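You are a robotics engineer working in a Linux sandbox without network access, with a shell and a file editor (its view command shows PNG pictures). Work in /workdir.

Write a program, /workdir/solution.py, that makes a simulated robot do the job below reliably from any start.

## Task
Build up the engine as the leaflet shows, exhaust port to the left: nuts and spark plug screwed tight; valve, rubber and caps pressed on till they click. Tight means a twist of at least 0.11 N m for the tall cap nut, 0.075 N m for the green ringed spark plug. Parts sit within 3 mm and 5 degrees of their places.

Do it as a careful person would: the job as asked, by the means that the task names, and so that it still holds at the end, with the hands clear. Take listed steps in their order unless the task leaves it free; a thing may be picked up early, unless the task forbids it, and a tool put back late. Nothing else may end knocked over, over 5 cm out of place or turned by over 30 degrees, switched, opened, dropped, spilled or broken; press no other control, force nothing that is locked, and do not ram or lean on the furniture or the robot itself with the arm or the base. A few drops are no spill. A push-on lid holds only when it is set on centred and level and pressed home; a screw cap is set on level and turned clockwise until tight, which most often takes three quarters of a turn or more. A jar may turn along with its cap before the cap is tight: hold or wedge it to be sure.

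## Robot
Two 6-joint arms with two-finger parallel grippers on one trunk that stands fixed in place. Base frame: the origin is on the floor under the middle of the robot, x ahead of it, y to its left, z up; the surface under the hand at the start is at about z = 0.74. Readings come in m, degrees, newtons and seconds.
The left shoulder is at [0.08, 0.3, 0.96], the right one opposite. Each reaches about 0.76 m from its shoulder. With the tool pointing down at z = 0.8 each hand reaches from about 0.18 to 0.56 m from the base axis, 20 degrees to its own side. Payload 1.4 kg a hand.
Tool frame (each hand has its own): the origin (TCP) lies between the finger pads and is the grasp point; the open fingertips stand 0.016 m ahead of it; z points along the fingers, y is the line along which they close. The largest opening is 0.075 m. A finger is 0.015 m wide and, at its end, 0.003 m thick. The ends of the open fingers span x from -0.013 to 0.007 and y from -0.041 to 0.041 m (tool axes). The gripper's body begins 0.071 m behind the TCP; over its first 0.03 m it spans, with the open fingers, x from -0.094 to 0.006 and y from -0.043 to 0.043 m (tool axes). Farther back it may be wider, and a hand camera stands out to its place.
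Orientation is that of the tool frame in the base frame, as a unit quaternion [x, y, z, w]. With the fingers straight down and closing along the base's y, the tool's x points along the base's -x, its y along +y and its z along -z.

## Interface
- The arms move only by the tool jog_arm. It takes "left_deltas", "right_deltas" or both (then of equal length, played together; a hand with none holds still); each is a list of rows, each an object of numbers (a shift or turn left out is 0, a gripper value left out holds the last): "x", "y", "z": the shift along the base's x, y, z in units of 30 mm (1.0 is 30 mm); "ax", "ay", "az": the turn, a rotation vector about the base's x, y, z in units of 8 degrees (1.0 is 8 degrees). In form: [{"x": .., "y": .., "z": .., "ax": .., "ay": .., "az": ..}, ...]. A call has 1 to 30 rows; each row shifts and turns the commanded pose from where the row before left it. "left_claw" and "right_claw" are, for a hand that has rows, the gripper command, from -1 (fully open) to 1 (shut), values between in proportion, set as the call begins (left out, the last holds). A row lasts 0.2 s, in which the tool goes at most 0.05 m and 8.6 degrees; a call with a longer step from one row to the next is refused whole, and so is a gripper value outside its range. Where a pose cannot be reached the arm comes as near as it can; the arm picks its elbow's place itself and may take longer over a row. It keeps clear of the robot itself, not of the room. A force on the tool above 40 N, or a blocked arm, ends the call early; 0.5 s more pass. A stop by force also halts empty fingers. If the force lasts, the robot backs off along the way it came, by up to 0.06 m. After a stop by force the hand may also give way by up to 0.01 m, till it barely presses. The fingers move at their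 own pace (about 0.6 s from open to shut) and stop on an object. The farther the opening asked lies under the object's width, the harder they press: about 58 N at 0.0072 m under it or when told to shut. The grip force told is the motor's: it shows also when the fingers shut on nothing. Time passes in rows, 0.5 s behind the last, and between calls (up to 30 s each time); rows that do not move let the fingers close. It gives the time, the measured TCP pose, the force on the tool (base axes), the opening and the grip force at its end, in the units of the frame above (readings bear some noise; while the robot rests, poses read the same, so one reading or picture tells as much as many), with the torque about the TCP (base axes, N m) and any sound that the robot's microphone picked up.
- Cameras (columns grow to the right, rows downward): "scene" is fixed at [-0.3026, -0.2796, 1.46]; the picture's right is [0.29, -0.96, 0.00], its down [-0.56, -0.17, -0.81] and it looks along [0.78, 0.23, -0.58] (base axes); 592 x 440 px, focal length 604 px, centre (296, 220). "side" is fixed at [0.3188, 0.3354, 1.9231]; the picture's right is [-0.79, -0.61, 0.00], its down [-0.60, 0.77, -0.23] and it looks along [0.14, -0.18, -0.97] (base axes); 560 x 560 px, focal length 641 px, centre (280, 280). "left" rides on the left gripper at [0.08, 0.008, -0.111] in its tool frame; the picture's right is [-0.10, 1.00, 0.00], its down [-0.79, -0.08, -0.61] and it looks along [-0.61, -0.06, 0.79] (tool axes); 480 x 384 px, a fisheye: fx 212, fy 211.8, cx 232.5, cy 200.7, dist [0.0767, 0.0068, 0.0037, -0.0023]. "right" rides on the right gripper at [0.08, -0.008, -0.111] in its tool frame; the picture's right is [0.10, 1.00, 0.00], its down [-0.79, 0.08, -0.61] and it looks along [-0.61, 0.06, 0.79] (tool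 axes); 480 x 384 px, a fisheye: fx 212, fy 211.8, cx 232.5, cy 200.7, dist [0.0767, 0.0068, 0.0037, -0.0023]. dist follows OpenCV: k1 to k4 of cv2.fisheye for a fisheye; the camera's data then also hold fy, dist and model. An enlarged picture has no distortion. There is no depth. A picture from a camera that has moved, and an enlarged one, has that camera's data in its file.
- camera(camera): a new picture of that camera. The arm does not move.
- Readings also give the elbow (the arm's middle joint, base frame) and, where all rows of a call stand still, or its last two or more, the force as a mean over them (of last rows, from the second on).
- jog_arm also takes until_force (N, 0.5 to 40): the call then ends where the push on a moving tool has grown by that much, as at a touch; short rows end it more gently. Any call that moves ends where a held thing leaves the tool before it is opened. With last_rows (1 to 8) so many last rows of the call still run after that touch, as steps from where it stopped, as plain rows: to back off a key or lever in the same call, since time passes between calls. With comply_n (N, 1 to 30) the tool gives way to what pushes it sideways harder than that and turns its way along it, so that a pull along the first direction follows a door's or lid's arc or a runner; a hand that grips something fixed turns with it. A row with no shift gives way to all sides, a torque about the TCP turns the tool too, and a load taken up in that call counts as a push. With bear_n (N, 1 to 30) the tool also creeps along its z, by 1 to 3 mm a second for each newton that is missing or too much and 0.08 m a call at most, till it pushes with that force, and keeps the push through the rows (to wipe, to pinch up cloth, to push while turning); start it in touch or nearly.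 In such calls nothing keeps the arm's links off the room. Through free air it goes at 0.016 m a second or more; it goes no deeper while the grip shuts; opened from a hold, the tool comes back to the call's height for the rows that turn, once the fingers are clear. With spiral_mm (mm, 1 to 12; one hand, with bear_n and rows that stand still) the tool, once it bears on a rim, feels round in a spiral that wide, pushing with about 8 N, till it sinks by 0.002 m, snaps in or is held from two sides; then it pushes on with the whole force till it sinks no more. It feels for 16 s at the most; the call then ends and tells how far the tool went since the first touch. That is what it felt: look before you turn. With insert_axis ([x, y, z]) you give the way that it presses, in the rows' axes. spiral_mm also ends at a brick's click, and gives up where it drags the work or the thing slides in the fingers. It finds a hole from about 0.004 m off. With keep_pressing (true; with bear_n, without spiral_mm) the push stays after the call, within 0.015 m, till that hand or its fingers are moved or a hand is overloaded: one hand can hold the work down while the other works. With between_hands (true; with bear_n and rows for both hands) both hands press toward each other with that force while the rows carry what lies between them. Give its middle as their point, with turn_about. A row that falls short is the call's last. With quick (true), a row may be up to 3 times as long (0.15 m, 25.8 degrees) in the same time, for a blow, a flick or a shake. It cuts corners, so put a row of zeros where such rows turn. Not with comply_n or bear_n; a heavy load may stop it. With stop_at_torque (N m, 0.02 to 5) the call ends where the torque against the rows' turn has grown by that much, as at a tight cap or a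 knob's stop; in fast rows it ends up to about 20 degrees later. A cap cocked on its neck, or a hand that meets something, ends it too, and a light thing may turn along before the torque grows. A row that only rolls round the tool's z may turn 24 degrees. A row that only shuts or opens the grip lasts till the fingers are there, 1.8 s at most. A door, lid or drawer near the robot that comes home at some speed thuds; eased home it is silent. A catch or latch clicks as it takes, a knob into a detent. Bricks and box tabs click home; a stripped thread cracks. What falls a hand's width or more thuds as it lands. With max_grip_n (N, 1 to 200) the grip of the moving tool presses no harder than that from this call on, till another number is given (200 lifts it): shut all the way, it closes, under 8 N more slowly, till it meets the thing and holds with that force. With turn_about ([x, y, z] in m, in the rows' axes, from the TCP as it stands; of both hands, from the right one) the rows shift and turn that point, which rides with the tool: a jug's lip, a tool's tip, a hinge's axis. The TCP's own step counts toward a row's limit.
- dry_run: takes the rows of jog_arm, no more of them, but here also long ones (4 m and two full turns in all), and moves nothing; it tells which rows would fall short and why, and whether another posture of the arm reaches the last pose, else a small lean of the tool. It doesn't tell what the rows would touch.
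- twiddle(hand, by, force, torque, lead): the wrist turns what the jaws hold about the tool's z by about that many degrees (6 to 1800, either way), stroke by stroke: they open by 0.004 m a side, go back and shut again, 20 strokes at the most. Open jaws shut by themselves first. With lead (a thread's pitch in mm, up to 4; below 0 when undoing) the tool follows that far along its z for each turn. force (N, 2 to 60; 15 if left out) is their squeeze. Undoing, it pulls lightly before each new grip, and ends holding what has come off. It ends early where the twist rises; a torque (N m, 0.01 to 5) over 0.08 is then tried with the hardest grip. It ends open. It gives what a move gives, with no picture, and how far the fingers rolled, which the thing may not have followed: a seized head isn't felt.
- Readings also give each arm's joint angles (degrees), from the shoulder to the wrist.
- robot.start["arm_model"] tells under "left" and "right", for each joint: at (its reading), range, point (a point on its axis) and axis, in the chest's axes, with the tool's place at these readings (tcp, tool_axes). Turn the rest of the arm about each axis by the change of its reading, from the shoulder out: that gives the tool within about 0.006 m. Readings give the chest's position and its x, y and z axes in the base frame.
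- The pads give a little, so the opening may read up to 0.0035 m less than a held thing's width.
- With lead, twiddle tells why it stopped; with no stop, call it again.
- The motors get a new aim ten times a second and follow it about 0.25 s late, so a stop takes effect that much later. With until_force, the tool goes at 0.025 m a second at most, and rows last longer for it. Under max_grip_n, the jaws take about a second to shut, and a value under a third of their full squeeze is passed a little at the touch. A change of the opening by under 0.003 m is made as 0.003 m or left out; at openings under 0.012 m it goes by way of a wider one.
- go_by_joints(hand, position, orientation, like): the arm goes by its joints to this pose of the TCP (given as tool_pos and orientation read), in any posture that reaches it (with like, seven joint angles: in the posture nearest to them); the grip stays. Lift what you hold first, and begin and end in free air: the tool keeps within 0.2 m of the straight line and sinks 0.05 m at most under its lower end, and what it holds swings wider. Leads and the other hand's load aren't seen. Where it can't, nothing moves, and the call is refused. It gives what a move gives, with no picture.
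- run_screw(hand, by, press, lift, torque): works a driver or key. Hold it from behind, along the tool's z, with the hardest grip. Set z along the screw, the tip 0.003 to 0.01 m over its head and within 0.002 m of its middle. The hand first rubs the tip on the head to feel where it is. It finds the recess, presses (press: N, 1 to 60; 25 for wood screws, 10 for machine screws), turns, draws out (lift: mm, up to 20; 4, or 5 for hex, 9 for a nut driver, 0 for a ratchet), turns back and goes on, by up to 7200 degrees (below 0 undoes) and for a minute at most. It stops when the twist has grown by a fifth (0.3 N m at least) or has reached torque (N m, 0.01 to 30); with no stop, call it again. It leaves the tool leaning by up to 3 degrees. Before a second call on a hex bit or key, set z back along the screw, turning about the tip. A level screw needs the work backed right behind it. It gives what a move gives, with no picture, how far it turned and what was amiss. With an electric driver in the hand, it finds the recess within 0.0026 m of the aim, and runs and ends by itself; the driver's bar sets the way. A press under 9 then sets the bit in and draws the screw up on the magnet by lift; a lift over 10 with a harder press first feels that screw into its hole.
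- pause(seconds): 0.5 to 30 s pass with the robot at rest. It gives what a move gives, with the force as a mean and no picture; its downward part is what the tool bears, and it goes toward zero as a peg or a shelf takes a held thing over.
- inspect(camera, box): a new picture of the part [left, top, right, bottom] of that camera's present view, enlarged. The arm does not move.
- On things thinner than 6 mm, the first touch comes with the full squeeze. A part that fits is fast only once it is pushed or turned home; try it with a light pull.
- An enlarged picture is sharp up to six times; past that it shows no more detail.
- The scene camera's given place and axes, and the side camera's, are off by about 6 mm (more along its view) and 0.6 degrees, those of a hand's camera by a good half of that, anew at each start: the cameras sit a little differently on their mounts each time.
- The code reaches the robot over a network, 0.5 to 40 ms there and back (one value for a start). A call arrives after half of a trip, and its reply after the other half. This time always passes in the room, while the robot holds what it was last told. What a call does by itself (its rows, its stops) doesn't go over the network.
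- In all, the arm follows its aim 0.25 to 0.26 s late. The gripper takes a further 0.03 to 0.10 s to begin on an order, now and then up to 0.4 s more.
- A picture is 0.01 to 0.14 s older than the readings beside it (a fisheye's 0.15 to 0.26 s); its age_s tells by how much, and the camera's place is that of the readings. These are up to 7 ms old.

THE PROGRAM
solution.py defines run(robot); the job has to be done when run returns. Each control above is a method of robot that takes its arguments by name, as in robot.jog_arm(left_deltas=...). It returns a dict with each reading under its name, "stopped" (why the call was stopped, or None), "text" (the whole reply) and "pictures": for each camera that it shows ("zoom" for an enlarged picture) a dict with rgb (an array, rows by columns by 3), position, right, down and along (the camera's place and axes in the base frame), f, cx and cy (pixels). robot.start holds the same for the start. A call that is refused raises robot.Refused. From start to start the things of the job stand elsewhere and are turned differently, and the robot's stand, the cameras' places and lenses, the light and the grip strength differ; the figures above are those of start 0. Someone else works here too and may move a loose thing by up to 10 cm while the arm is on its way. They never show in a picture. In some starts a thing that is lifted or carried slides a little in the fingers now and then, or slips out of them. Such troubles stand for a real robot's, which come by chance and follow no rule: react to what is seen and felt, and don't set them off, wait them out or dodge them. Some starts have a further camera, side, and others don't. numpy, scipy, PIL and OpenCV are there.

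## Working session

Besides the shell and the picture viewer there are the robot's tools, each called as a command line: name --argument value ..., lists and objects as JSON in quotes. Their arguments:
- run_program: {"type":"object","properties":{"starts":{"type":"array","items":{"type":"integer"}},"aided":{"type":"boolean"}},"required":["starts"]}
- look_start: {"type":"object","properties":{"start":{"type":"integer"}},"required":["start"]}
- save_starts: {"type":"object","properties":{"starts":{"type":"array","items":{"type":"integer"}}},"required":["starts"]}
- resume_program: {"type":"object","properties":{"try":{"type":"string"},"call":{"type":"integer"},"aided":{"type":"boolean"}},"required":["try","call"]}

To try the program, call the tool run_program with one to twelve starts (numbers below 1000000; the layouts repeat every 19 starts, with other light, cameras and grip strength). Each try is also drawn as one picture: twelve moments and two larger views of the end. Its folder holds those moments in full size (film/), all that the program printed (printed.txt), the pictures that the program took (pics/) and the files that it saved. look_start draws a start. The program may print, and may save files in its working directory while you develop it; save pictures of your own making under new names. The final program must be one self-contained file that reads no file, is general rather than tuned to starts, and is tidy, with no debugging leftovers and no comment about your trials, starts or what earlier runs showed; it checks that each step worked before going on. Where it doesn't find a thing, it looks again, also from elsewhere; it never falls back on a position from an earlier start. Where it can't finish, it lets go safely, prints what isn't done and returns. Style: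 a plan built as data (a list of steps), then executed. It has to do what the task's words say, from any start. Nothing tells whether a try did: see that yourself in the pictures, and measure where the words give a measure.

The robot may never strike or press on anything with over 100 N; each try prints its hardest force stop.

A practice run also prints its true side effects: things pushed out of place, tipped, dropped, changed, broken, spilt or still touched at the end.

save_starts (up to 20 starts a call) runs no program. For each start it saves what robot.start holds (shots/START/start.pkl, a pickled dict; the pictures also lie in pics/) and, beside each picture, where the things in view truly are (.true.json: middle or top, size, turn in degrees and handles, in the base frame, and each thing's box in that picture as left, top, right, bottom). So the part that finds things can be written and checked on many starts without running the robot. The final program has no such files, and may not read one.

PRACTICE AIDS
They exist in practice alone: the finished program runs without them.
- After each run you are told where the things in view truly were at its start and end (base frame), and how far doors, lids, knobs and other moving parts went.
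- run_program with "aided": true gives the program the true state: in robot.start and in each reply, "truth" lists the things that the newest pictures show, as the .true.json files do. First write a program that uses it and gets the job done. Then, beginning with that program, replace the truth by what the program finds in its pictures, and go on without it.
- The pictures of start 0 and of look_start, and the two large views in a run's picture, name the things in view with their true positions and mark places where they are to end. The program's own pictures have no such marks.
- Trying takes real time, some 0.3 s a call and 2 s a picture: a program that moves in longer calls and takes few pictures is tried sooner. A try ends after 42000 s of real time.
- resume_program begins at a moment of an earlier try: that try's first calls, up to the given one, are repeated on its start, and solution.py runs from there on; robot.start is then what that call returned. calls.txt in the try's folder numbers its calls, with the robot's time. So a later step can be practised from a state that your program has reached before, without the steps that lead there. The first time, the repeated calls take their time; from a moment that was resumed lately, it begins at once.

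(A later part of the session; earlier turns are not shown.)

```bash
cd /workdir; cat src/g_parts.py
```

```text
# ---------------------------------------------------------------- the parts, and how they may be held

ANY_LEAN, ALL_ROUND, STEEP = range(-96, 102, 6), range(-176, 181, 8), range(-24, 66, 6)


def pinch(centre, across, width, reach, leans, cost=0.0):
    """Holds that close along a line through a part (mm), with the fingertips reaching so far past it.

    A lean is the tool's angle from the part's axis; above zero the hand's camera is on the low side."""
    holds = []
    for lean in leans:
        R = stance(heading(across) - math.pi / 2, lean * DEG)
        position = np.array(centre) - R @ [min(2.4 - 0.8 * reach, 0), 0, 16 - reach]
        holds.append((pose(position * MM, R), width * MM, cost))
    return holds


def round_pinch(height, width, reach, cost=0.0, leans=ANY_LEAN):
    return pinch((0, 0, height), Y, width, reach, leans, cost)


def end_pinch(length, reach):
    """Holds on the two ends of a part that lies."""
    middle = Z * length / 2
    return [(about(middle * MM, rot(X * way * math.pi / 2)) @ T, width, cost)
            for T, width, cost in pinch(middle, Y, length, reach, [0], 0.3) for way in (1, -1)]


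def disc_pinch(width, depth, leans, cost):
    """Holds on the rim of a disc, with the fingers' lowest corner so deep under its lower face (mm)."""
    holds = []
    for lean in leans:
        R = stance(0.0, lean * DEG)
        corner = np.array([FINGER_EDGE * np.clip(lean / 15, -1, 1), 0, 16])
        position = -R @ corner
        position[2] = -depth - (np.array([(x, 0, 16) for x in (FINGER_EDGE, -FINGER_EDGE)]) @ R[2]).min()
        holds.append((pose(position * MM, R), width * MM, cost))
    return holds


def fin_pinch(x, end):
    """Holds on the end of one of the head's fins, which stands at this x and reaches to this y (mm)."""
    return [(shifted(turn(Z, math.pi / 2) @ T, np.array([x, overlap - end, 0]) * MM), width, cost)
            for overlap, height, cost in ((11, 13.5, 0), (7, 13.5, 0.8), (11, 17, 1))
            for T, width, _ in disc_pinch(3, -height, range(30, 66, 3), 0)]


def wall_pinch(bore, outside, top, depth, sides, leans, wedging=0.0):
    """Holds with one finger in a bore and one outside, their lowest corner so deep under the top (mm).

    The finger is a blade whose middle slants by 21 degrees; the further that is from upright, the more the bore's
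    rim wedges it out."""
    holds = []
    blade = np.vstack([[(FINGER_EDGE, 0, -59), (FINGER_EDGE, 0, 16)], np.c_[FINGER[:, 1], 0 * FINGER[:, 1], FINGER[:, 0]]])
    for side, way, lean in itertools.product(sides, (1, -1), leans):
        out = compass(side * DEG)
        R = stance(heading(way * out) - math.pi / 2, lean * DEG)
        along, z = blade @ R.T @ np.cross(out, Z), blade @ R[2]
        low = z.argmin()
        rim = z[low] + depth
        ends = [np.interp(rim, z[part], along[part]) for part in (slice(low, None, -1), slice(low, None))]
        inner = math.sqrt(bore ** 2 - ((ends[0] - ends[1]) / 2) ** 2)
        position = out * (inner + outside) / 2 - np.cross(out, Z) * np.mean(ends) + Z * (top - rim)
        slant = abs(lean - 21)
        holds.append((pose(position * MM, R), (outside - inner) * MM, slant / 60 + wedging * max(slant - 12, 0) ** 2))
    return holds


def gasket_pinch(bore, outside):
    """Holds on the wall of a gasket: deep ones for the rack, and shallow ones in case it lies on the bare bench."""
    shallow = wall_pinch(bore, outside, 0.75, 0, [0], range(-12, 40, 6))
    return wall_pinch(bore, outside, 0.75, 5.5, [0], STEEP) + [(T, width, 12 + cost) for T, width, cost in shallow]


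def tipped(shape, tilt, spin=0.0):
    """The pose of a shape that is spun, then tipped over by so many degrees, and set down on the origin."""
    R = rot(Y * tilt * DEG) @ rot(Z * spin * DEG)
    return pose([*-(R @ shape.middle)[:2], -(shape.corners @ R[2]).min()], R)


MARGINS = (7 * MM, 4.5 * MM, 3 * MM)


class Sort:
    """A sort of thing: its shape, how many turns about z leave it the same (0 if round), and its colours.

    It may lie in each of its rests (tilt and spin), or lean on something at one of its slants. With a lift,
    it may lie that much higher, on something that it hides. After each of its twin turns it looks much the same."""

    def __init__(self, name, shape, order, hues, count=1, rests=((0, 0),), slants=(), lift=0.0, twins=()):
        self.name, self.shape, self.order, self.hues, self.count, self.lift = name, shape, order, hues, count, lift
        self.rests = [tipped(shape, *rest) for rest in rests]
        self.twins = [about(shape.middle * Z, rot(np.array(twin) * DEG)) for twin in twins]
        self.slants = [tipped(shape, tilt, 30) for tilt in slants]

    def turned(self, rest, step):
        order = self.order if abs(rest[2, 2]) > 0.99 else 1
        return [turn(Z, yaw) @ rest for yaw in (np.arange(0, 2 * math.pi / order - 0.01, step) if order else [0.0])]


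class Kind(Sort):
    """A sort of part. Its frame has z up as it sits in the engine, and the origin at its lower end.

    Its drags are holds that serve only to slide it over the bench."""

    def __init__(self, name, shape, order, hues, holds, grip, weight=0.0, drags=(), **more):
        super().__init__(name, shape, order, hues, **more)
        self.grip, self.weight = grip, weight
        self.spins = poses_of(np.zeros(3), turns(2, np.arange(order or 24) * 2 * math.pi / (order or 24)))
        self.holds, self.widths, self.costs = (np.array(column) for column in zip(*holds, *drags))
        self.drags = np.arange(len(self.holds)) >= len(holds)
        balls = hand_balls(self.widths.min() + 2 * MARGINS[-1])
        ways = np.array([rot(X * a) @ (x, 0, z) for a in (-0.5, -0.1, 0.1, 0.5) for x, z in polygon(1.0, 72)])
        self.extremes = balls[np.unique((ways @ balls[:, :3].T + balls[:, 3]).argmax(1))]


GREY, YELLOW, WOOD = ["grey"], ["yellow", "wood"], ["wood"]
SLANTS = (66, 78, 102, 114, 126)
QUARTERS, FLIP = [90 * Z, 180 * Z, 270 * Z], [180 * X]

BLOCK = Sort("block", block_shape(), 1, WOOD, twins=QUARTERS)
BOARD = Sort("board", board_shape(), 1, WOOD, twins=[180 * Z])
RACK = Sort("rack", rack_shape(), 2, WOOD)
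LEAFLET = Sort("leaflet", leaflet_shape(), 1, GREY)

OIL_CAP = Kind("oil cap", oil_cap_shape(), 0, YELLOW,
               round_pinch(17, 26, 5, 0, ALL_ROUND) + round_pinch(14.5, 26, 3, 0.8, ALL_ROUND) + end_pinch(24.2, 3), 40,
               rests=[(0, 0), (180, 0), (90, 0)], slants=(60,), twins=FLIP)
VALVE = Kind("valve", valve_shape(), 2, GREY,
             pinch((0, 0, 30.5), Y, 48, 4, ANY_LEAN) + pinch((0, 0, 30.5), X, 44, 4, ANY_LEAN, 0.3)
             + [hold for a in range(0, 180, 15) for hold in pinch((0, 0, 41), compass(a * DEG), 26, 3, STEEP, 0.5)],
             40, rests=[(0, 0), (52.4, 0), (72.9, 90), (180, 0)], twins=[90 * Z])
RUBBER = Kind("rubber", rubber_shape(), 0, GREY, round_pinch(21, 36.7, 7) + round_pinch(15, 36.7, 3, 0.5, ALL_ROUND), 30,
              rests=[(0, 0), (180, 0), (90, 0)], twins=FLIP)
DOWEL = Kind("dowel", dowel_shape(), 0, GREY, round_pinch(10.5, 10, 4.5) + round_pinch(10, 10, 2, 0.6, ALL_ROUND)
             + end_pinch(16, 2), 40,
             count=2, rests=[(0, 0), (90, 0)])
BASE_GASKET = Kind("base gasket", gasket_shape(86, 26.6, 5.4, "green"), 4, ["green"],
                   gasket_pinch(26.6, 43), 20, lift=0.014)
BARREL = Kind("barrel", barrel_shape(True), 1, GREY,
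              wall_pinch(21.2, 47, 74, 13.5, [0, 90, 180, 270], range(0, 61, 3), 0.04), 200, 6.3, twins=QUARTERS)
HEAD_GASKET = Kind("head gasket", gasket_shape(80, 22, 4, "copper"), 4, ["copper"],
                   gasket_pinch(22, 40), 20, lift=0.014)
HEAD = Kind("head", head_shape(), 2, GREY, pinch((0, 0, 27), X, 33.2, 9, STEEP), 200, 3.0, twins=[90 * Z],
            drags=fin_pinch(0, 46) + fin_pinch(43, 40) + fin_pinch(-43, 40))
WASHER = Kind("washer", washer_shape(), 0, YELLOW, disc_pinch(16, 3.5, STEEP, 0) + disc_pinch(16, 1.5, STEEP, 0.4)
              + disc_pinch(16, -0.4, STEEP, 1.2), 40, count=4)
NUT = Kind("nut", nut_shape(), 0, GREY, round_pinch(19, 15, 3) + round_pinch(13, 15, 2.5, 0.5, ALL_ROUND)
           + round_pinch(6, 15, 2.5, 0.8, ALL_ROUND) + end_pinch(26, 2), 40,
           count=4, rests=[(0, 0), (90, 30)], slants=SLANTS, twins=FLIP)
PLUG = Kind("plug", plug_shape(), 0, GREY, round_pinch(46, 12, 4) + round_pinch(56, 12, 3, 0.6, ALL_ROUND)
            + round_pinch(24.5, 23, 3, 0.6, ALL_ROUND), 200,
            rests=[(90, 30), (98, 30)], slants=(0, 20, 40, *SLANTS))
PLUG_CAP = Kind("plug cap", plug_cap_shape(), 0, ["scarlet", "red"], round_pinch(27, 21, 5) + round_pinch(18, 21, 3, 0.5, ALL_ROUND)
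                + end_pinch(46, 3), 40,
                rests=[(0, 0), (90, 0)], slants=SLANTS, twins=FLIP)

BARE_BARREL, PORT = barrel_shape(False), port_shape(Shape(1.5))

# How a part is screwed: the fingers take it so high, reach so far past its axis and rise so far to clear it (mm),
# open so wide and grip so hard; it sinks by its pitch at each turn, and it is tight when they feel this much more
# twist than before.
Thread = collections.namedtuple("Thread", "height reach rise opening grip pitch twist")
THREADS = {NUT: Thread(22, 3.5, 16, 0.026, 22, 1.05 * MM, 0.11), PLUG: Thread(48, 4, 24, 0.028, 30, 1.05 * MM, 0.09)}
STRIDE = 7.5 * DEG
PRESS_OPENINGS = {VALVE: 0.019, RUBBER: 0.028}
STRADDLE = 0.016
ATTEMPTS = 8


class Part(Body):
    fuzz = 0.8

    def __init__(self, kind, T):
        super().__init__(kind.name, kind.shape, T)
        self.kind, self.fitted, self.shunned = kind, False, 0.0

    def place(self, T):
        self.T = T.copy() if self.parent is None else inv(self.parent.world()) @ T

    def over(self, T):
        """A pose for it, but spun as it is now if it is round."""
        return T if self.kind.order else pose(T[:3, 3], swing(self.world()[:3, 2], T[:3, 2]) @ self.world()[:3, :3])

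    def spun_to(self, T):
        """Its pose in its parent's frame, but spun like another such pose if it is round."""
        return self.T if self.kind.order else pose(self.T[:3, 3], swing(T[:3, 2], self.T[:3, 2]) @ T[:3, :3])

    def spun(self, motions):
        """These motions, and for a six-sided part also those that spin it."""
        T = self.world()
        spins = (0, 15, 30, 45) if self.kind in (NUT, PLUG) else (0,)
        return [motion @ about(T[:3, 3], rot(T[:3, 2] * a * DEG)) for motion in motions for a in spins]

    def hand_over(self, parent):
        self.T = self.world() if parent is None else inv(parent.world()) @ self.world()
        self.parent = parent


# ---------------------------------------------------------------- planning a move

HOVER = 0.035
REGRASP_COST = 2.5


def exit_way(T):
    """The most upward way in the plane of the fingers."""
    return unit(Z - T[..., 2:3, 1] * T[..., :3, 1])


def strain(q, room):
    """How awkward these postures are."""
    cost = 2 * np.exp(-np.maximum(room, 0) / (8 * DEG)) + 0.1 * (q[:, 5] / 1.5) ** 2 + 0.15 * (q[:, 4] - math.pi / 2) ** 2
    return np.where(room > 2 * DEG, cost, np.inf)


def skews_by(yaws, rolls):
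    return np.array([about(0.012 * Z, rot(np.array([a, 0, b]) * DEG)) for a in yaws for b in rolls])


STRAIGHT, ASKEW = skews_by([0], [0]), skews_by(range(-45, 46, 15), range(-30, 31, 15))


class Station:
    """The ways in which one arm can hold a part at one pose, and what each costs.

    With skews, the fingers may close askew, so that the part has to turn to them. If the arm has the part
    already, that hold is the only one."""

    def __init__(self, arm, part, T, rise=HOVER, taking=True, extra=None, skews=STRAIGHT, dragging=False):
        self.arm, self.part, self.kind, self.T, self.taking = arm, part, part.kind, T, taking
        kind = part.kind
        holds, self.widths, self.leeway = kind.holds, kind.widths, 0.0
        costs = np.where(kind.drags == dragging, kind.costs + part.shunned, np.inf)
        if arm.load is part:
            holds, self.widths, costs, self.leeway = inv(part.T)[None], [arm.opening + MM], np.zeros(1), 1.0 * MM
        self.poses = (T @ kind.spins[:, None] @ holds[:, None, None] @ skews).reshape(len(holds), -1, 4, 4)
        self.skews = np.tile(skews, (len(kind.spins), 1, 1))
        self.askew = np.linalg.norm(rotvec(self.skews[:, :3, :3]), axis=1)
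        self.rise = rise * exit_way(self.poses)
        self.costs, self.openings = np.full(self.poses.shape[:2], np.inf), np.zeros(self.poses.shape[:2])
        low = (self.poses[..., 2, :3] @ kind.extremes[:, :3].T - kind.extremes[:, 3]).min(-1)
        low += self.poses[..., 2, 3] - TABLE + self.leeway
        able = (low > 0) & (np.abs(self.poses[..., 2, 1]) < 0.66) & (costs[:, None] < np.inf)
        poses = self.poses[able]
        q, room = arm.linkage.readings(poses)
        room = np.minimum(room, arm.linkage.readings(poses_of(poses[:, :3, 3] + self.rise[able], poses[:, :3, :3]))[1])
        self.costs[able] = (strain(q, room) + np.exp(-low[able] / (1.5 * MM)) + 6 * poses[:, 2, 1] ** 2
                            + (0 if extra is None else extra(arm, poses)))
        self.costs += costs[:, None] / 2 + self.askew / (12 * DEG)

    def screen(self):
        """Rule out at once the holds in which the hand is plainly inside something."""
        for hold, width in enumerate(self.widths):
            able = np.flatnonzero(np.isfinite(self.costs[hold]))
            balls = hand_balls(width + 2 * MARGINS[-1])
            balls = carried(self.poses[hold, able], np.vstack([balls[:-len(PALM_BALLS):5], balls[-len(PALM_BALLS):]]))
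            self.costs[hold, able[self.arm.room.touching(balls, [self.part])]] = np.inf
        return self

    def check(self, hold, spin):
        """Add what the things round about cost."""
        T, best, askew = self.poses[hold, spin], np.inf, self.askew[spin] > 0
        path = self.arm.linkage.readings(np.array([shifted(T, k * self.rise[hold, spin]) for k in (0, 0.3, 1)]))[0]
        shut = min(self.arm.room.clearance(carried(T, hand_balls(self.widths[hold])), [self.part], table=False),
                   self.arm.apart(path, FOLDED) - 0.005)
        for margin in (11 * MM,) * int(askew) + MARGINS if self.taking else MARGINS[-1:]:
            opening = min(self.widths[hold] + 2 * margin, MOST_OPEN)
            balls = carried(T, hand_balls(opening))
            least = min(shut, self.arm.clearance(path, opening, [] if askew else [self.part], table=False)) + self.leeway
            if least > 0 and (balls[:, 2] - balls[:, 3]).min() + self.leeway > TABLE:
                cost = 2 * math.exp(-least / (2.5 * MM)) + self.taking * max(MARGINS[0] - margin, 0) * 120
                if cost < best:
                    best, self.openings[hold, spin] = cost, opening
            if least > 6 * MM or least < -9 * MM:
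                break
        if best < np.inf:
            best += (1.5 if self.taking else 3) * self.hidden(T, self.rise[hold, spin])
        self.costs[hold, spin] += best
        self.openings[hold, spin] = max(self.openings[hold, spin], MM)

    def hidden(self, T, rise):
        """The share of the part that other things hide from the hand's camera, shortly before the hand is at a pose."""
        room, eye = self.arm.room, apply(T, self.arm.mount[:3, 3])
        ring = apply(self.T, self.kind.shape.middle) + level(polygon(0.5 * self.kind.shape.radius, 5), 0)
        covers = [body for body in room.bodies if body is not self.part] + [room.trunk]
        gate = max(norm(rise) - 0.022, 0) * unit(rise)
        sights = [(eye + rise, ring), (eye + 0.4 * rise, ring)] if self.taking else [(eye + gate, ring + gate)]
        return np.mean([~unhidden(*sight, covers) for sight in sights])

    def confirm(self, hold):
        """Check the best spin for a hold against the things round about. Tells whether it already was."""
        spin = int(self.costs[hold].argmin())
        known = self.openings[hold, spin] > 0
        if not known:
            self.check(hold, spin)
        return known

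    def cheapest(self):
        """The best of the holds; None if there is none."""
        while self.costs.min() < np.inf:
            hold = int(self.costs.min(1).argmin())
            if self.confirm(hold):
                return hold
        return None

    def best(self):
        """How the part that the arm has is best spun here; None if it cannot be brought here."""
        return None if self.cheapest() is None else self.kind.spins[self.costs.argmin()]


def awkwardness(arms, part, T):
    """What the best hold on a part would cost, if it lay at a pose."""
    stations = [Station(arm, part, T).screen() for arm in arms]
    return min([station.costs.min() for station in stations if station.cheapest() is not None], default=np.inf)


def fingertips(point):
    """Poses of the hand in which the lowest edge of the fingertips is at a point."""
    yaw, lean = (a.ravel() * DEG for a in np.meshgrid(range(0, 360, 15), range(0, 60, 6)))
    R = stance(yaw, lean)
    edge = np.c_[FINGER_EDGE * np.minimum(lean / (15 * DEG), 1), 0 * lean, 16 + 0 * lean] * MM
    return poses_of(point - (R @ edge[..., None])[..., 0], R)


def steepness(poses):
    return 2 * (1 + poses[:, 2, 2])


def best_touch(arms, poses, costs, opening, skip, rise=HOVER, shift=np.zeros(3)):
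    """The arm and the pose, out of these, that are the best for touching something and then going on by a shift."""
    options = []
    for arm in arms:
        ways = [rise * exit_way(poses), 0.5 * rise * exit_way(poses), 0, shift / 2, shift]
        q, room = arm.linkage.readings(np.array([poses_of(poses[:, :3, 3] + way, poses[:, :3, :3]) for way in ways]))
        cost = costs + strain(q[2], room.min(0))
        options += [(cost[k], arm, poses[k], q[:, k]) for k in np.flatnonzero(cost < np.inf)]
    best = np.inf, None, None
    for cost, arm, T, path in sorted(options, key=lambda option: option[0]):
        if cost > best[0]:
            break
        least = arm.clearance(path, opening, skip)
        if least > 0.3 * MM and cost + 2 * math.exp(-least / (2.5 * MM)) < best[0]:
            best = cost + 2 * math.exp(-least / (2.5 * MM)), arm, T
    return best[1:]


class Move:
    """One arm's way to take a part at one station and to put it down at another."""

    def __init__(self, source, target, hold):
        self.arm, self.final, self.hold, self.width = source.arm, not target.taking, hold, source.widths[hold]
        first, second = (int(station.costs[hold].argmin()) for station in (source, target))
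        self.grasp, self.skew = inv(source.T) @ source.poses[hold, first], source.skews[first]
        self.opening, self.drag = source.openings[hold, first], source.kind.drags[hold]
        self.goal = target.poses[hold, second] @ inv(self.grasp @ inv(self.skew))


def on_bench(room, point):
    local = apply(inv(room.engine.T), point)[:2]
    return point[0] > 0.21 and np.all((local > np.add(BENCH[0], 0.025)) & (local < np.subtract(BENCH[1], 0.025)))


def free_spots(room, arms, part):
    """Places where a part may be put down: some for each arm, and some for both. Gaskets go on their rack."""
    racks = [body for body in room.bodies if part.kind.lift and getattr(body, "kind", None) is RACK]
    others = [body for body in room.bodies if body is not part and body not in racks]
    spots = [apply(rack.T, (x, 0, part.kind.lift)) for rack in racks for x in np.linspace(-0.075, 0.075, 7)]
    spots = [(spot, min(body.shape.gap(apply(inv(body.world()), spot[None]), np.zeros(1)) for body in others) - 0.05) for spot in spots]
    if any(free > 0 for _, free in spots):
        return [(spot, free) for spot, free in spots if free > 0]
    grid = np.array(list(itertools.product(*(np.arange(a + 0.04, b - 0.04, 0.012) for a, b in zip(*BENCH)))))
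    points = apply(room.engine.T, level(grid, 0))
    free = np.min([points @ wall[:3] + wall[3] for wall in room.walls] + [grid[:, 1] - BENCH[0][1] - 0.01], axis=0)
    for body in room.bodies:
        if body is not part:
            hull = ConvexHull(apply(body.world(), body.shape.corners)[:, :2]).equations
            free = np.minimum(free, (points[:, :2] @ hull[:, :2].T + hull[:, 2]).max(1))
    free -= part.shape.radius * 0.8
    reaches = [np.linalg.norm((points - arm.linkage.foot)[:, :2], axis=1) for arm in arms]
    unfit, spots = (free < 0.006) | (points[:, 0] < 0.2 + part.shape.radius), []
    for reach in [np.max(reaches, 0), *reaches] * 5:
        worth = np.where(unfit | (reach > 0.66), -np.inf, np.minimum(free, 0.04) / 0.04 - ((reach - 0.42) / 0.17) ** 2)
        if worth.max() > -np.inf:
            spots.append((points[worth.argmax()], free[worth.argmax()]))
            unfit |= np.linalg.norm(points - spots[-1][0], axis=1) < 0.045
    return spots


def stopovers(room, arms, part):
    """Poses in which a part may be left between two holds, each with its cost. One that stands on its head
    may be let go so far tipped over that it falls on its side."""
    rests = part.kind.rests + [tipped(part.shape, 108)] * int(part.T[2, 2] < -0.9)
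    for spot, free in free_spots(room, arms, part):
        for rest in rests:
            for T in part.kind.turned(rest, 30 * DEG):
                yield shifted(T, spot), REGRASP_COST + 2 * math.exp(-free / 0.015)


def way_down(arm):
    """The pose in which an arm best sets its load on the bench, however it holds it."""
    part, balls, options = arm.load, hand_balls(arm.opening + 2 * MARGINS[-1]), []
    ups = np.vstack([(rest @ part.kind.spins)[:, 2, :3] for rest in part.kind.rests])
    for spot, free in free_spots(arm.room, [arm], part)[:6]:
        yaw, pitch, roll = (a.ravel() * DEG for a in np.meshgrid(range(-90, 91, 30), range(-30, 91, 8), range(-180, 180, 15)))
        T = poses_of(np.zeros(3), stance(heading(spot - arm.linkage.foot) + yaw, pitch, roll))
        load = T @ part.T
        lowest = (load[:, 2, :3] @ part.shape.corners.T).min(1) + load[:, 2, 3]
        fall = np.maximum(lowest - (T[:, 2, :3] @ balls[:, :3].T - balls[:, 3]).min(1), 0)
        T[:, :3, 3] = spot - (load @ np.r_[part.shape.middle, 1])[:, :3] * [1, 1, 0] + np.outer(fall - lowest, Z)
        tilt = np.arccos(np.minimum(load[:, 2, :3] @ ups.T, 1).max(1))
        cost = strain(*arm.linkage.readings(T)) + tilt / (8 * DEG) + fall / (3 * MM) + 2 * math.exp(-free / 0.015)
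        options += [(cost[k], T[k]) for k in np.argsort(cost)[:60] if cost[k] < np.inf]
    for _, T in sorted(options, key=lambda option: option[0]):
        path, room = arm.linkage.readings(np.array([T, shifted(T, HOVER * Z)]))
        if room.min() > 2 * DEG and arm.clearance(path, arm.opening + 0.012, [part], table=False) > 2 * MM:
            return T @ part.T
    raise Trouble(f"there is no room to put the {part.name} down")


def cheapest_way(stations, tolls, goals, most):
    """The cheapest chain of moves from the first station of an arm to its goal, and its cost."""
    costs = np.array([[station.costs.min(1) for station in row] for row in stations])
    while True:
        rested, layers, ends = np.r_[0, np.full(len(tolls) - 1, np.inf)], [], []
        for _ in range(most):
            taken = rested[:, None] + costs
            put = (taken.min(1)[:, None] + costs).transpose(1, 0, 2).reshape(len(tolls), -1)
            ends.append(taken.min(1) + [goal.costs.min(1) for goal in goals])
            layers.append((taken.argmin(1), put.argmin(1)))
            rested = put.min(1) + tolls
        if np.min(ends) == np.inf:
            return [], np.inf
        last, side, hold = np.unravel_index(np.argmin(ends), np.shape(ends))
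        target, chain, sure = goals[side], [], True
        for layer in range(last, -1, -1):
            node = layers[layer][0][side, hold]
            chain.insert(0, (stations[side][node], target, hold))
            sure &= stations[side][node].confirm(hold) & target.confirm(hold)
            costs[side, node, hold] = stations[side][node].costs[hold].min()
            if target in stations[side]:
                costs[side, stations[side].index(target), hold] = target.costs[hold].min()
            if layer:
                side, hold = divmod(layers[layer - 1][1][node], costs.shape[2])
                target = stations[side][node]
        if sure:
            return [Move(*link) for link in chain], float(np.min(ends))


def plan_moves(arms, part, goals):
    """The moves that bring a part to a goal: at once if that is easy, else by putting it down on the way."""
    stations = [[Station(arm, part, part.T).screen()] for arm in arms]
    moves, cost = cheapest_way(stations, [np.inf], goals, 1)
    if cost > REGRASP_COST + 1.5:
        stops = list(stopovers(arms[0].room, arms, part))
        tolls = [np.inf] + [toll for _, toll in stops]
        for arm, row in zip(arms, stations):
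            row += [Station(arm, part, T) for T, _ in stops]
        moves, cost = cheapest_way(stations, tolls, goals, 4)
        if cost > 2 * REGRASP_COST + 3 and not part.shape.bore:
            for arm, row in zip(arms, stations):
                row[0] = Station(arm, part, part.T, skews=ASKEW).screen()
            moves, cost = cheapest_way(stations, tolls, goals, 4)
    return moves, cost


def plan_drag(arm, part):
    """The move by which an arm takes hold of a part to slide it, or None."""
    station = Station(arm, part, part.T, skews=skews_by(range(-42, 43, 7), range(-49, 50, 7)), dragging=True).screen()
    hold = station.cheapest()
    return None if hold is None else Move(station, station, hold)


def plan_rake(arms, part):
    """The arm and the pose with which the fingertips rest on a part, and the shift that takes it into the open."""
    room, skin, options = arms[0].room, carried(part.T, part.shape.skin), []
    top = np.r_[part.centre()[:2], skin[:, 2].max()]
    least = min(room.clearance(skin + [0, 0, MM, 0], [part], table=False), MM) - MM
    for length, way in itertools.product((0.02, 0.035, 0.05), level(polygon(1.0, 16), 0)):
        passed = skin + np.outer(np.linspace(0.2, 1, 5), np.r_[length * way, 0])[:, None] + [0, 0, MM, 0]
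        T = room.dropped(part.shape, shifted(part.T, length * way))
        if room.clearance(passed, [part], table=False) > least and on_bench(room, T[:3, 3]):
            free = room.clearance(passed[-1], [part], table=False)
            options.append((min(awkwardness(arms, part, T), 9) + 3 * math.exp(-free / 0.01) + 20 * length, length * way))
    poses = fingertips(top)
    for _, shift in sorted(options, key=lambda option: option[0]):
        arm, T = best_touch(arms, poses, steepness(poses), 0.0, [part], shift=shift)
        if arm is not None:
            return arm, T, shift
    raise Trouble(f"no hand can get at the {part.name}")


def way_nearer(arm, part):
    """The motions that slide a part, which the hand has hold of, to an easy reach with its y towards the shoulder."""
    centre, shares, options = part.centre(), np.linspace(0, 1, 7)[1:], []
    rim = np.c_[level(np.vstack([polygon(0.05, 12), [0, 0]]), -0.002), np.full(13, 0.013)]
    for length, way in itertools.product(np.arange(0.03, 0.26, 0.02), level(polygon(1.0, 36), 0)):
        out = centre + length * way - arm.linkage.foot
        balls = rim + np.c_[centre + length * np.outer(np.linspace(0.2, 1, 9), way), np.zeros(9)][:, None]
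        free = arm.room.clearance(balls, [part], table=False) if norm(out[:2]) < 0.72 else -1
        for twist in np.arange(-90, 91, 10) * DEG if free > 0 else ():
            askew = wrap(heading(part.T[:3, 1]) + twist - heading(out), math.pi)
            cost = ((norm(out[:2]) - 0.52) / 0.07) ** 2 + (askew / 0.5) ** 2 + twist ** 2 + 4 * length
            options.append((cost + 3 * math.exp(-free / 0.012), length * way, twist))
    for _, shift, twist in sorted(options, key=lambda option: option[0]):
        motions = np.array([shifted(about(centre, rot(Z * twist * share)), shift * share) for share in shares])
        path, room = arm.postures(motions @ arm.hand.T)
        if room[0] > 0 and room[1:].min() > 4 * DEG and arm.clearance(path[1:], 0.02, [part], table=False) > 2 * MM:
            return motions
    raise Trouble(f"there is no room to slide the {part.name}")


def plan_aside(arms, part):
    """The move that takes a part to a free spot, or None."""
    stations = [[Station(arm, part, part.T).screen()] for arm in arms]
    ways = [(toll, *cheapest_way(stations, [np.inf], [Station(arm, part, T) for arm in arms], 1))
            for T, toll in stopovers(arms[0].room, arms, part) if norm(T[:3, 3] - part.T[:3, 3]) > 0.06]
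    moves = min(ways, key=lambda way: way[0] + way[2], default=(0, [], 0))[1]
    return moves[0] if moves else None
```

```bash
cd /workdir; cat src/e_arm.py
```

```text
# ---------------------------------------------------------------- the room and the arms

class Body(Frame):
    """A thing with a shape and a pose."""

    def __init__(self, name, shape, T, parent=None, halo=-0.25 * MM):
        super().__init__(T, parent, shape)
        self.name, self.halo = name, halo

    def centre(self):
        return apply(self.world(), self.shape.middle)


def trunk_shape():
    s = Shape(10)
    s.box((-250, -431, 785), (150, 431, 850), "black")
    for side in (1, -1):
        s.lathe([(54, 850), (54, 1015)], "black", at(60, side * 300))
    s.box((-160, -50, 895), (-30, 50, 1500), "black")
    return s.finish()


class Room:
    """Everything that stands on or by the bench."""

    def __init__(self):
        self.trunk = Body("trunk", trunk_shape(), np.eye(4))
        self.bodies = []
        self.engine = None
        self.walls = np.zeros((0, 4))

    def clearance(self, balls, skip=(), table=True):
        """The least gap between the balls (rows of x, y, z and radius) and the things."""
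        balls = balls.reshape(-1, 4)
        least = (balls[:, 2] - balls[:, 3]).min() - TABLE if table else 1.0
        for wall in self.walls:
            least = min(least, (balls[:, :3] @ wall[:3] + wall[3] - balls[:, 3]).min())
        low, high = (balls[:, :3] - balls[:, 3:]).min(0), (balls[:, :3] + balls[:, 3:]).max(0)
        for body in self.bodies:
            centre = body.centre()
            if body not in skip and norm(centre - np.clip(centre, low, high)) < body.shape.radius + 0.04:
                least = min(least, body.shape.gap(apply(inv(body.world()), balls[:, :3]), balls[:, 3]))
        return least

    def touching(self, balls, skip):
        """For each set of balls: whether any of them is inside a thing."""
        hit = np.zeros(len(balls), bool)
        for body in self.bodies + [self.trunk]:
            near = np.linalg.norm(balls[:, 0, :3] - body.centre(), axis=1) < body.shape.radius + 0.22
            for chunk in np.array_split(np.flatnonzero(near & ~hit & (body not in skip)), len(balls) // 300 + 1):
                points, radii = apply(inv(body.world()), balls[chunk, :, :3]), balls[chunk, :, 3]
                inside = np.linalg.norm(points - np.clip(points, body.shape.low, body.shape.high), axis=2) <= radii
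                inside[inside] = body.shape.distance(points[inside]) < radii[inside]
                hit[chunk] = inside.any(1)
        return hit

    def floor(self, points):
        """The height of what there is to rest on under each point."""
        heights = np.full(points.shape[:-1], TABLE)
        for body in self.bodies:
            if body.shape.floors:
                local = apply(inv(body.world()), points)
                for x, y, wide, deep, top in body.shape.floors:
                    heights[(np.abs(local[..., 0] - x) < wide) & (np.abs(local[..., 1] - y) < deep)] = TABLE + top
        return heights

    def dropped(self, shape, T):
        """A pose, lowered or raised till the shape rests on something."""
        points = apply(T, shape.skin[:, :3])
        return shifted(T, Z * (self.floor(points) - points[:, 2]).max())


def carried(poses, balls):
    """Balls given in a frame, at each of its poses."""
    points = balls[:, :3] @ np.swapaxes(poses[..., :3, :3], -1, -2) + poses[..., None, :3, 3]
    return np.concatenate([points, np.broadcast_to(balls[:, 3:], points.shape[:-1] + (1,))], -1)


def hand_balls(opening):
    """Balls that cover the hand; those far from the fingertips are padded, since their place is less sure."""
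    finger = FINGER_BALLS + [0, opening / 2, 0, 0]
    balls = np.vstack([finger, finger * [1, -1, 1, 1], PALM_BALLS])
    balls[:, 3] += 0.03 * np.maximum(np.linalg.norm(balls[:, :3] * [1, 0, 1], axis=1) - 0.02, 0)
    return balls


def stance(yaw, pitch, roll=0.0):
    """Tool orientations that lean from straight down towards a heading, then roll about the fingers."""
    return turns(2, yaw) @ turns(1, -pitch) @ DOWN @ turns(2, roll)


def poses_of(positions, matrices):
    T = np.zeros(np.broadcast_shapes(np.shape(positions)[:-1], np.shape(matrices)[:-2]) + (4, 4))
    T[..., :3, :3], T[..., :3, 3], T[..., 3, 3] = matrices, positions, 1
    return T


FOLDED = np.radians([-5, -52, 130, 58, 90, 0])
ROOM_TO_LIMITS = 4 * DEG
MOST_OPEN = 0.075
JOINT_COST = np.array([1.5, 1.0, 1.0, 0.6, 0.6, 0.4])
UNLOADED = np.array([True, False, False, False, True, True])
JITTER = np.array([0.08, 0.13, 0.17, 0.2, 0.2, 0.3]) * DEG
TUG = np.array([1.7, 1.15, 1.15, 1.15, 1.15, 1.15])
STIFFNESS = np.array([80.0, 80.0, 80.0, 10.0, 10.0, 10.0])


class Arm:
    """One arm with its hand and camera. Poses are the true ones, as far as they are known."""

    def __init__(self, robot, side, room):
        self.robot, self.side, self.room = robot, side, room
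        self.linkage = Linkage(robot.start, side)
        self.lens = robot.start["pictures"][side]
        self.other = self.load = self.command = None
        self.gripped = 0.0
        self.fix, self.fixed_at = np.eye(4), FOLDED
        self.q, self.slack = FOLDED, np.zeros(6)
        self.adrift, self.clicks, self.bench = True, 0, None
        self.boost, self.tugged = TUG, np.zeros(6)
        self.droop, self.drag, self.lessons = np.radians([0, -0.3, 0, 0, 0, 0]), np.zeros(6), np.zeros(6)
        self.read(robot.start)
        axes = rot(rotvec(np.c_[self.lens["right"], self.lens["down"], self.lens["along"]]))
        self.mount = inv(self.told) @ pose(self.lens["position"], axes)

    # ---- readings

    def read(self, reply):
        self.reply = reply
        self.told = pose(reply[self.side + "_tool_pos"], Rotation.from_quat(reply[self.side + "_orientation"]).as_matrix())
        before, self.q = self.q, self.linkage.angles(reply[self.side + "_joint angles"], self.told[:3, 3])
        self.opening = float(reply[self.side + "_opening"])
        if self.command is None:
            self.command = self.q
        self.aim = self.command - self.burden(self.q)
        lead = self.aim - self.q
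        loose = np.where(np.abs(lead) > 0.15 * DEG, np.sign(lead), self.slack + (self.q - before) / (0.16 * DEG))
        self.slack = np.clip(np.where(UNLOADED, loose, lead / self.friction(self.q)), -1, 1)
        self.hand = Frame(self.correction(self.q) @ self.modelled())
        self.fingers = [Body("finger", shape, pose((0, side * self.opening / 2, 0)), self.hand, 0.6 * MM)
                        for side, shape in FINGERS.items()]
        self.palm = Body("palm", PALM, np.eye(4), self.hand, 3 * MM)
        if self.load is not None:
            self.load.parent = self.hand

    def modelled(self):
        return self.linkage.true(self.q, self.slack)[2]

    def correction(self, q):
        """What the last sighting of the engine added to the model; it fades away from that posture."""
        share = math.exp(-(norm(q - self.fixed_at) / 0.6) ** 2)
        anchor = self.linkage.links(self.fixed_at)[2]
        return blend(anchor, self.fix @ anchor, share) @ inv(anchor)

    def learn(self):
        """Keep what a fit has found of the hand's pose."""
        self.fix, self.fixed_at = self.hand.T @ inv(self.modelled()), self.q

    def postures(self, T):
        """The readings that give these poses of the hand, and the room left to the joints' limits."""
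        middle = self.linkage.readings(T.reshape(-1, 4, 4)[-1])[0]
        return self.linkage.readings(inv(self.correction(middle)) @ T)

    def heft(self, q):
        """The torque with which each joint carries the load."""
        if self.load is None:
            return 0.0
        points, axes, T = self.linkage.links(q)
        centre = (T @ np.r_[apply(self.load.T, self.load.shape.middle), 1])[..., None, :3]
        return self.load.kind.weight * np.cross(axes, centre - points)[..., 2]

    def friction(self, q):
        """How far the command must be ahead of each joint to keep it moving."""
        degrees = np.array([0.48, 0.35, 0.6, 1.0, 0.95, 0.74]) + np.abs(self.linkage.weight(q)) * [0, 0.12, 0.08, 0.25, 0, 0]
        return (degrees + np.abs(self.heft(q)) * np.array([0, 0.18, 0.13, 0.7, 0.7, 0.7])) * DEG + self.drag

    def burden(self, q):
        """How far the command must be ahead of each joint to carry the arm and its load."""
        return self.droop + self.heft(q) / STIFFNESS

    # ---- keeping clear

    def limb_balls(self, q):
        points, axes, _ = self.linkage.true(q)
        back = unit(points[..., 2, :] - points[..., 3, :])
        knee = points[..., 2, :] + 0.055 * np.cross(axes[..., 2, :], back)
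        spans = [(points[..., 1, :], points[..., 2, :], 5, 0.05), (knee, points[..., 3, :], 6, 0.045),
                 (points[..., 4, :], points[..., 4, :] - 0.06 * axes[..., 4, :], 3, 0.04)]
        return np.stack([np.concatenate([a + (b - a) * share, np.full(a.shape[:-1] + (1,), radius)], -1)
                         for a, b, count, radius in spans for share in np.linspace(0, 1, count)], -2)

    def outline(self, q):
        """A few coarse balls for the whole arm."""
        hand = np.array([(-0.04, 0, -0.15, 0.04), (-0.07, 0, -0.07, 0.06), (-0.02, 0, -0.07, 0.06),
                         (-0.01, 0, -0.015, 0.045), (0.04, 0, -0.122, 0.025), (0.088, 0, -0.122, 0.025)])
        if self.load is not None:
            hand = np.vstack([hand, np.r_[apply(self.load.T, self.load.shape.middle), self.load.shape.radius]])
        return np.concatenate([self.limb_balls(q), carried(self.linkage.true(q)[2], hand)], -2)

    def apart(self, q, other_q):
        """The least gap between the arms, beyond that which the robot keeps by itself."""
        a, b = self.outline(q).reshape(-1, 1, 4), self.other.outline(other_q).reshape(1, -1, 4)
        return float((np.linalg.norm(a[..., :3] - b[..., :3], axis=2) - a[..., 3] - b[..., 3]).min()) - 0.022

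    def clearance(self, q, opening=None, skip=(), table=True):
        """The least gap between the empty arm, in any of these postures, and the room or the trunk."""
        balls, limbs = hand_balls(self.opening if opening is None else opening), self.limb_balls(q)
        hand, told = carried(self.linkage.true(q)[2], balls), carried(self.linkage.links(q)[2], balls[:-6])
        outer = np.concatenate([part for one in (hand, told) for part in (one[..., ::4, :], one[..., -len(PALM_BALLS):, :])]
                               + [limbs[..., 6:, :] + [0, 0, 0, 0.01]], -2).reshape(-1, 4)
        least = min(self.room.trunk.shape.gap(outer[:, :3], outer[:, 3]) - 0.008,
                    self.room.clearance(limbs[..., 3:, :], skip) - 0.006)
        return least if least < 0 else min(least, self.room.clearance(hand, skip, table))

    def free(self, path):
        """The least gap on a way through open space, the load and the other arm included."""
        skip = [self.load]
        least = min(self.apart(path, self.other.q), self.clearance(path, skip=skip))
        if self.load is not None and least > 0:
            load = carried(self.linkage.true(path)[2] @ self.load.T, self.load.shape.skin)
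            outer = load.reshape(-1, 4)
            least = min(least, self.room.clearance(load, skip), self.room.trunk.shape.gap(outer[:, :3], outer[:, 3]))
        return least

    def divided(self, corners, shift, turn_by):
        """Postures along straight lines in joint space, close enough for the tool to move in such steps."""
        path = [corners[0][None]]
        for a, b in zip(corners, corners[1:]):
            T = self.linkage.links(np.linspace(a, b, 9))[2]
            steps = np.array([gap(P, Q) for P, Q in zip(T, T[1:])])
            count = 8 * max(np.linalg.norm(steps[:, :3], axis=1).max() / shift,
                            np.linalg.norm(steps[:, 3:], axis=1).max() / turn_by)
            path.append(np.linspace(a, b, int(count) + 2)[1:])
        return np.vstack(path)

    def detours(self, start, goal):
        yield []
        for lift in (8, 16, 28):
            up = np.array([0, -lift, 0, lift / 2, 0, 0]) * DEG
            yield [(start + goal) / 2 + up]
            yield [start + up]
            yield [goal + up]
            yield [start + up, goal + up]
        yield [np.r_[q[0], FOLDED[1:]] for q in (start, goal)]
        chance = np.random.default_rng(0)
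        for spread in np.linspace(0.1, 0.5, 60):
            up = np.array([0, -spread, 0, 0, 0, 0])
            yield [q + up + chance.normal(0, spread / 2, 6) for q in (start, goal)]

    def route(self, goal):
        """Corners in joint space of a free way to a posture."""
        ends = [min(self.free(q[None]), 0.02) - 0.003 for q in (self.q, goal)]
        limits = self.linkage.limits + [ROOM_TO_LIMITS, -ROOM_TO_LIMITS]
        for detour in self.detours(self.q, goal):
            corners = [self.q] + [np.clip(q, np.maximum(limits[:, 0], [-2, -2, 0.5, -2, 0, -3]), limits[:, 1])
                                  for q in detour] + [goal]
            path = self.divided(corners, 0.02, 8 * DEG)
            if (self.free(path[:3]) > min(ends) and self.free(path[-3:]) > min(ends)
                    and (len(path) < 7 or self.free(path[3:-3]) > max(min(ends), 0.012))):
                return corners
        raise Trouble(f"the {self.side} arm finds no free way")

    # ---- moving

    def play(self, aims, **options):
        """Command these postures, one a row. Tells why the arm stopped early, if it did."""
        rows, last, aims = [], self.linkage.links(self.command)[2], np.asarray(aims)
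        for T in self.linkage.links(aims + self.burden(aims))[2]:
            step = gap(last, T)
            count = int(max(norm(step[:3]) / 0.049, norm(step[3:]) / (8.5 * DEG))) + 1
            values = np.r_[step[:3] / 0.03, step[3:] / (8 * DEG)] / count
            for k in range(count):
                rows.append((dict(zip(("x", "y", "z", "ax", "ay", "az"), values.tolist())),
                             pose(last[:3, 3] + step[:3] * (k + 1) / count,
                                  rot(step[3:] * (k + 1) / count) @ last[:3, :3])))
            last = T
        for first in range(0, len(rows), 30):
            part = rows[first:first + 30]
            try:
                reply = self.robot.jog_arm(**{self.side + "_deltas": [row for row, _ in part]}, **options)
            except self.robot.Refused as refusal:
                return str(refusal)
            self.clicks += any(sound in reply["text"].partition("heard")[2] for sound in ("snap", "click"))
            trouble = reply["stopped"] or ("out of reach" if "out of reach" in reply["text"] else None)
            self.command = None if trouble else self.linkage.solve(part[-1][1])[0]
            self.adrift |= bool(options)
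            self.read(reply)
            self.other.read(reply)
            if trouble:
                self.adrift = self.other.adrift = True
                return trouble
        return None

    def follow(self, path, rest=2, push=0.0, free=False, wait=0, **options):
        """Go along postures, with the command ahead of each joint by its friction and by a push."""
        path, self.tugged = np.vstack([self.q, path]), np.zeros(6)
        leads, lead = [], np.clip((self.aim - self.q) / self.friction(self.q), -1, 1)
        for k in range(1, len(path)):
            ahead = path[min(k + 2, len(path) - 1)] - path[k - 1]
            moving = np.minimum(np.abs(ahead) / (0.12 * DEG), 1) ** 2
            lead = moving * np.sign(ahead) + (1 - moving) * lead * 0.5
            leads.append(lead)
        aims = path[1:] + np.array(leads) * (self.friction(path[1:]) - self.linkage.errors[PLAY]) + push
        eased = [path[-1]] if self.load is not None and self.load.kind.weight else []
        trouble = self.play(np.vstack([self.q] * wait + [aims] + [aims[-1]] * rest + eased), **options)
        record('follow', self, path)
        if trouble:
            raise Trouble(f"the {self.side} arm was stopped: {trouble}")
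        if free and rest > 1 and not eased:
            way = np.sign(path[-1] - path[-2]) * (np.abs(path[-1] - path[-2]) > 0.2 * DEG)
            self.lessons += np.abs(way)
            change = np.abs(way) * np.clip(self.q - path[-1], -DEG, DEG) * np.maximum(1 / (self.lessons + 6), 0.04)
            self.droop, self.drag = self.droop - change, np.maximum(self.drag - change * way, -0.25 * DEG)

    def travel(self, goal, rest=2):
        """Go through open space to a posture."""
        self.anchor()
        speed = 0.04 if self.load is None else 0.032
        self.follow(self.divided(self.route(goal), speed, 8 * DEG)[1:], rest, free=True)
        if np.abs(self.q - goal).max() > 6 * DEG:
            raise Trouble(f"the {self.side} arm did not get through")

    def anchor(self):
        """Set the command anew: the rows only add to it, and it strays at a stop or while the hand touches things."""
        if not self.adrift:
            return
        T = self.linkage.links(self.command)[2]
        try:
            reply = self.robot.go_by_joints(hand=self.side, position=T[:3, 3].tolist(),
                                            orientation=Rotation.from_matrix(T[:3, :3]).as_quat().tolist(),
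                                            like=list(self.reply[self.side + "_joint angles"]))
        except self.robot.Refused:
            return
        self.adrift = False
        self.read(reply)
        self.other.read(reply)

    def park(self):
        if np.abs(self.q - FOLDED).max() > 6 * DEG:
            self.travel(FOLDED, rest=0)

    def lift(self, shift, step=0.008, rest=2):
        """Go straight by a shift, or as much of it as the arm reaches. Tells whether it moved."""
        for share in (1, 0.7, 0.4):
            goal = shifted(self.hand.T, share * shift)
            if self.postures(goal)[1] > -DEG:
                self.glide(goal, step, rest)
                return True
        return False

    def retreat(self):
        """Lift the hand and its load till they are clear of things."""
        for _ in range(7):
            way = exit_way(self.hand.T) if self.load is None else Z
            if self.free(self.q[None]) > 0.006 or not self.lift(0.025 * way, rest=1):
                return

    def glide(self, goal, step=0.012, rest=2, free=False):
        """Go straight to a pose."""
        way = gap(self.hand.T, goal)
        count = int(max(norm(way[:3]) / step, norm(way[3:]) / (500 * step * DEG))) + 1
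        path, room = self.postures(np.array([blend(self.hand.T, goal, (k + 1) / count) for k in range(count)]))
        if room.min() < -3 * DEG:
            raise Trouble(f"the {self.side} arm cannot reach")
        self.follow(path, rest, free=free)

    def sinking(self, point):
        """The way in which a point of the hand goes down when the shoulder alone turns."""
        return unit(self.linkage.jacobian(self.q, point)[:3, 1])

    def nudge_by(self, error, point, weights):
        """Make up for a small shift and turn of a point of the hand, by a short tug on the fewest joints."""
        J, error, options = weights @ self.linkage.jacobian(self.q, point), weights @ error, []
        for chosen in itertools.product((0, 1), repeat=6):
            step = np.linalg.solve((J * chosen).T @ (J * chosen) + 1e-4 * np.eye(6), (J * chosen).T @ error)
            options.append((norm(error - J @ step) ** 2 + norm(J * chosen * JITTER) ** 2, step))
        step = min(options[1:], key=lambda option: option[0])[1]
        way, start, play = np.sign(step), self.q, self.linkage.errors[PLAY]
        link = start + play * self.slack
        end, friction = link + step - play * way, self.friction(start) * way
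        boost = np.where(way * self.tugged > 0, self.boost, TUG)
        tug, hold = (np.where(step, end + friction * share, self.aim) for share in (boost, 0.55))
        self.play([tug, tug, hold])
        share = (self.q + play * self.slack - link) / np.where(step, step, np.nan)
        trace('   step', self.side, step / DEG, 'share', share, 'boost', boost, 'friction', friction / DEG)
        boost = np.clip(boost + 0.12 * (share < 0.35) + 0.08 * (share < 0.1) - 0.16 * (share > 1.5), TUG - 0.3, TUG + 1.2)
        self.boost, self.tugged = np.where(step, boost, self.boost), np.where(step, way, self.tugged)

    def settle(self, goal, tolerance=1.2 * MM, tries=4):
        """Bring the fingertips close to where a pose puts them."""
        weights = np.diag([1, 1, 1, 0.02, 0.02, 0.02])
        for _ in range(tries):
            error = gap(self.hand.T, goal)
            trace('settle', weights @ error * 1000)
            if norm(weights @ error) < tolerance:
                break
            self.nudge_by(error, self.hand.T[:3, 3], weights)

    def sink(self, point, depth):
        """Lower a point of the hand by turning the shoulder alone, which keeps it from straying sideways."""
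        rate = -self.linkage.jacobian(self.q, point)[2, 1]
        end, lead = self.q[1] + depth / rate, self.friction(self.q)[1] * 1.1
        aims = np.tile(self.q + (self.aim - self.q) * 0.5, (6, 1))
        for _ in range(2 + bool(np.any(self.heft(self.q)))):
            aims[:, 1] = np.interp(range(6), (0, 4), (self.q[1], end)) + lead
            self.play(aims)
            trace('  sink', depth * 1000, 'short', (end - self.q[1]) * rate * 1000)
            if (end - self.q[1]) * rate < 2.5 * MM:
                break
            lead += min(end - self.q[1], 0.6 * DEG)
        self.adrift = True

    def leaning(self, force, point):
        """The lead of the command with which a point of the hand pushes with a force."""
        torque = self.linkage.jacobian(self.q, point)[:3].T @ force
        return torque / STIFFNESS

    def shake(self, point, radius, twist, force):
        """Stir a point of the hand round in small circles, and twist it to and fro, while it pushes down."""
        shares = np.abs(np.sin(np.linspace(0, math.pi, 22)[1:])) ** 0.5
        circles = [shifted(about(point, rot(Z * twist * share * math.sin(k * 0.6))) @ self.hand.T,
                           radius * share * compass(k * math.pi / 4)) for k, share in enumerate(shares)]
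        push = np.outer(np.maximum.accumulate(shares), self.leaning(-force * Z, point))
        self.follow(self.postures(np.array(circles))[0], rest=1, push=push)
        trace('  shake', force, G6(circles[-1], self.hand.T))
        self.play([self.q])

    def press(self, point, force):
        """Push a point of the hand down with a force, and ease off again."""
        self.anchor()
        start, lead = self.q, self.leaning(-force * Z, point)
        way = gap(*self.linkage.links(np.array([start, start + lead]))[2])
        shares = np.linspace(0, 1, min(int(max(norm(way[:3]) / 0.03, norm(way[3:]) / (6 * DEG))) + 2, 14))
        self.play(start + np.r_[shares[1:], 1, 1, shares[-2::-1]][:, None] * lead)
        self.adrift = True

    def claw(self, opening, force=200):
        """The order to open or shut the fingers; they press with this force at the most."""
        return {self.side + "_claw": float(np.clip(1 - 2 * opening / MOST_OPEN, -1, 1)), "max_grip_n": force}

    def has_lost(self):
        return self.load is not None and self.opening < 0.4 * self.gripped

    def check_load(self):
        if self.has_lost():
            raise Trouble(f"the {self.load.name} has slipped out of the fingers")

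    def jaws(self, opening, force=200, rows=1):
        return self.play([self.aim] * rows, **self.claw(opening, force))

    # ---- seeing

    def box_round(self, centre, half):
        """The box of the fisheye picture whose enlargement covers a square, given as slopes off the axis."""
        lens = self.lens
        matrix = np.array([[lens["f"], 0, lens["cx"]], [0, lens.get("fy", lens["f"]), lens["cy"]], [0, 0, 1.0]])
        dist, size = np.array(lens["dist"], float), lens["rgb"].shape[1::-1]
        corners = np.array([[-1, -1], [1, -1], [1, 1], [-1, 1.0]])
        pixels = cv2.fisheye.distortPoints((centre + half * corners)[None], matrix, dist)[0]
        box = np.array([max(pixels[0, 0], pixels[3, 0]), max(pixels[0, 1], pixels[1, 1]),
                        min(pixels[1, 0], pixels[2, 0]), min(pixels[2, 1], pixels[3, 1])])
        box[:2] = np.clip(box[:2], 0, np.array(size) - 20.0)
        box[2:] = np.clip(box[2:], box[:2] + 20, size)
        return box.tolist()

    def picture(self, point, radius):
        """An enlarged picture of the ball round a point."""
        local = apply(inv(self.hand.T @ self.mount), point)
        depth = max(local[2], 0.03)
        half = min(max(radius * norm(local) / depth ** 2, 0.17), 1.1)
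        reply = self.robot.inspect(camera=self.side, box=self.box_round(np.clip(local[:2] / depth, -1.3, 1.3), half))
        view = View(reply["pictures"]["zoom"], Frame(self.mount, self.hand))
        view.arm, view.covers = self, self.fingers + [self.palm]
        view.limbs = np.vstack([self.limb_balls(self.q)[:11], self.other.outline(self.other.q)])
        return view

    def cover(self):
        """The arm as another camera sees it."""
        return self.fingers + [self.palm, Body("camera", CAMERA, np.eye(4), self.hand, 2 * MM)]

    def viewpoints(self, point, far, rise, want=None):
        """Postures from which the camera sees a point past the fingers, the most convenient first."""
        outward = heading(point - self.linkage.foot)
        yaw, pitch, roll, distance = (a.ravel() for a in np.meshgrid(
            outward + np.arange(-180, 180, 15) * DEG, np.arange(90 - rise[1], 91 - rise[0], 8) * DEG,
            np.array([-70, -35, 0, 35, 70]) * DEG, np.linspace(*far, 4)))
        R = stance(yaw, pitch, roll)
        eyes = point - R[:, :, 2] * distance[:, None]
        R = R @ turns(1, np.array(11 * DEG))
        q, room = self.linkage.readings(poses_of(eyes - R @ self.mount[:3, 3], R))
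        cost = np.linalg.norm((q - self.q) * JOINT_COST, axis=1) + 8 * (distance - far[0])
        if want is not None:
            cost += want(eyes)
        order = [k for k in np.argsort(cost) if room[k] > 2 * ROOM_TO_LIMITS]
        return q[order], eyes[order]

    def face(self, point, far=(0.2, 0.32), rise=(35, 90), want=None, sees=None, avoid=None):
        """Take the camera to where it sees a point. Tells whether there is such a place."""
        ways = 0
        for q, eye in zip(*self.viewpoints(point, far, rise, want)):
            if avoid is not None and self.apart(q, avoid) < 0.008:
                continue
            if (sees is None or sees(eye)) and self.free(q[None]) > 0.025:
                try:
                    self.travel(q, rest=3)
                    return True
                except Trouble:
                    ways += 1
                    if ways > 2:
                        break
        return False
```

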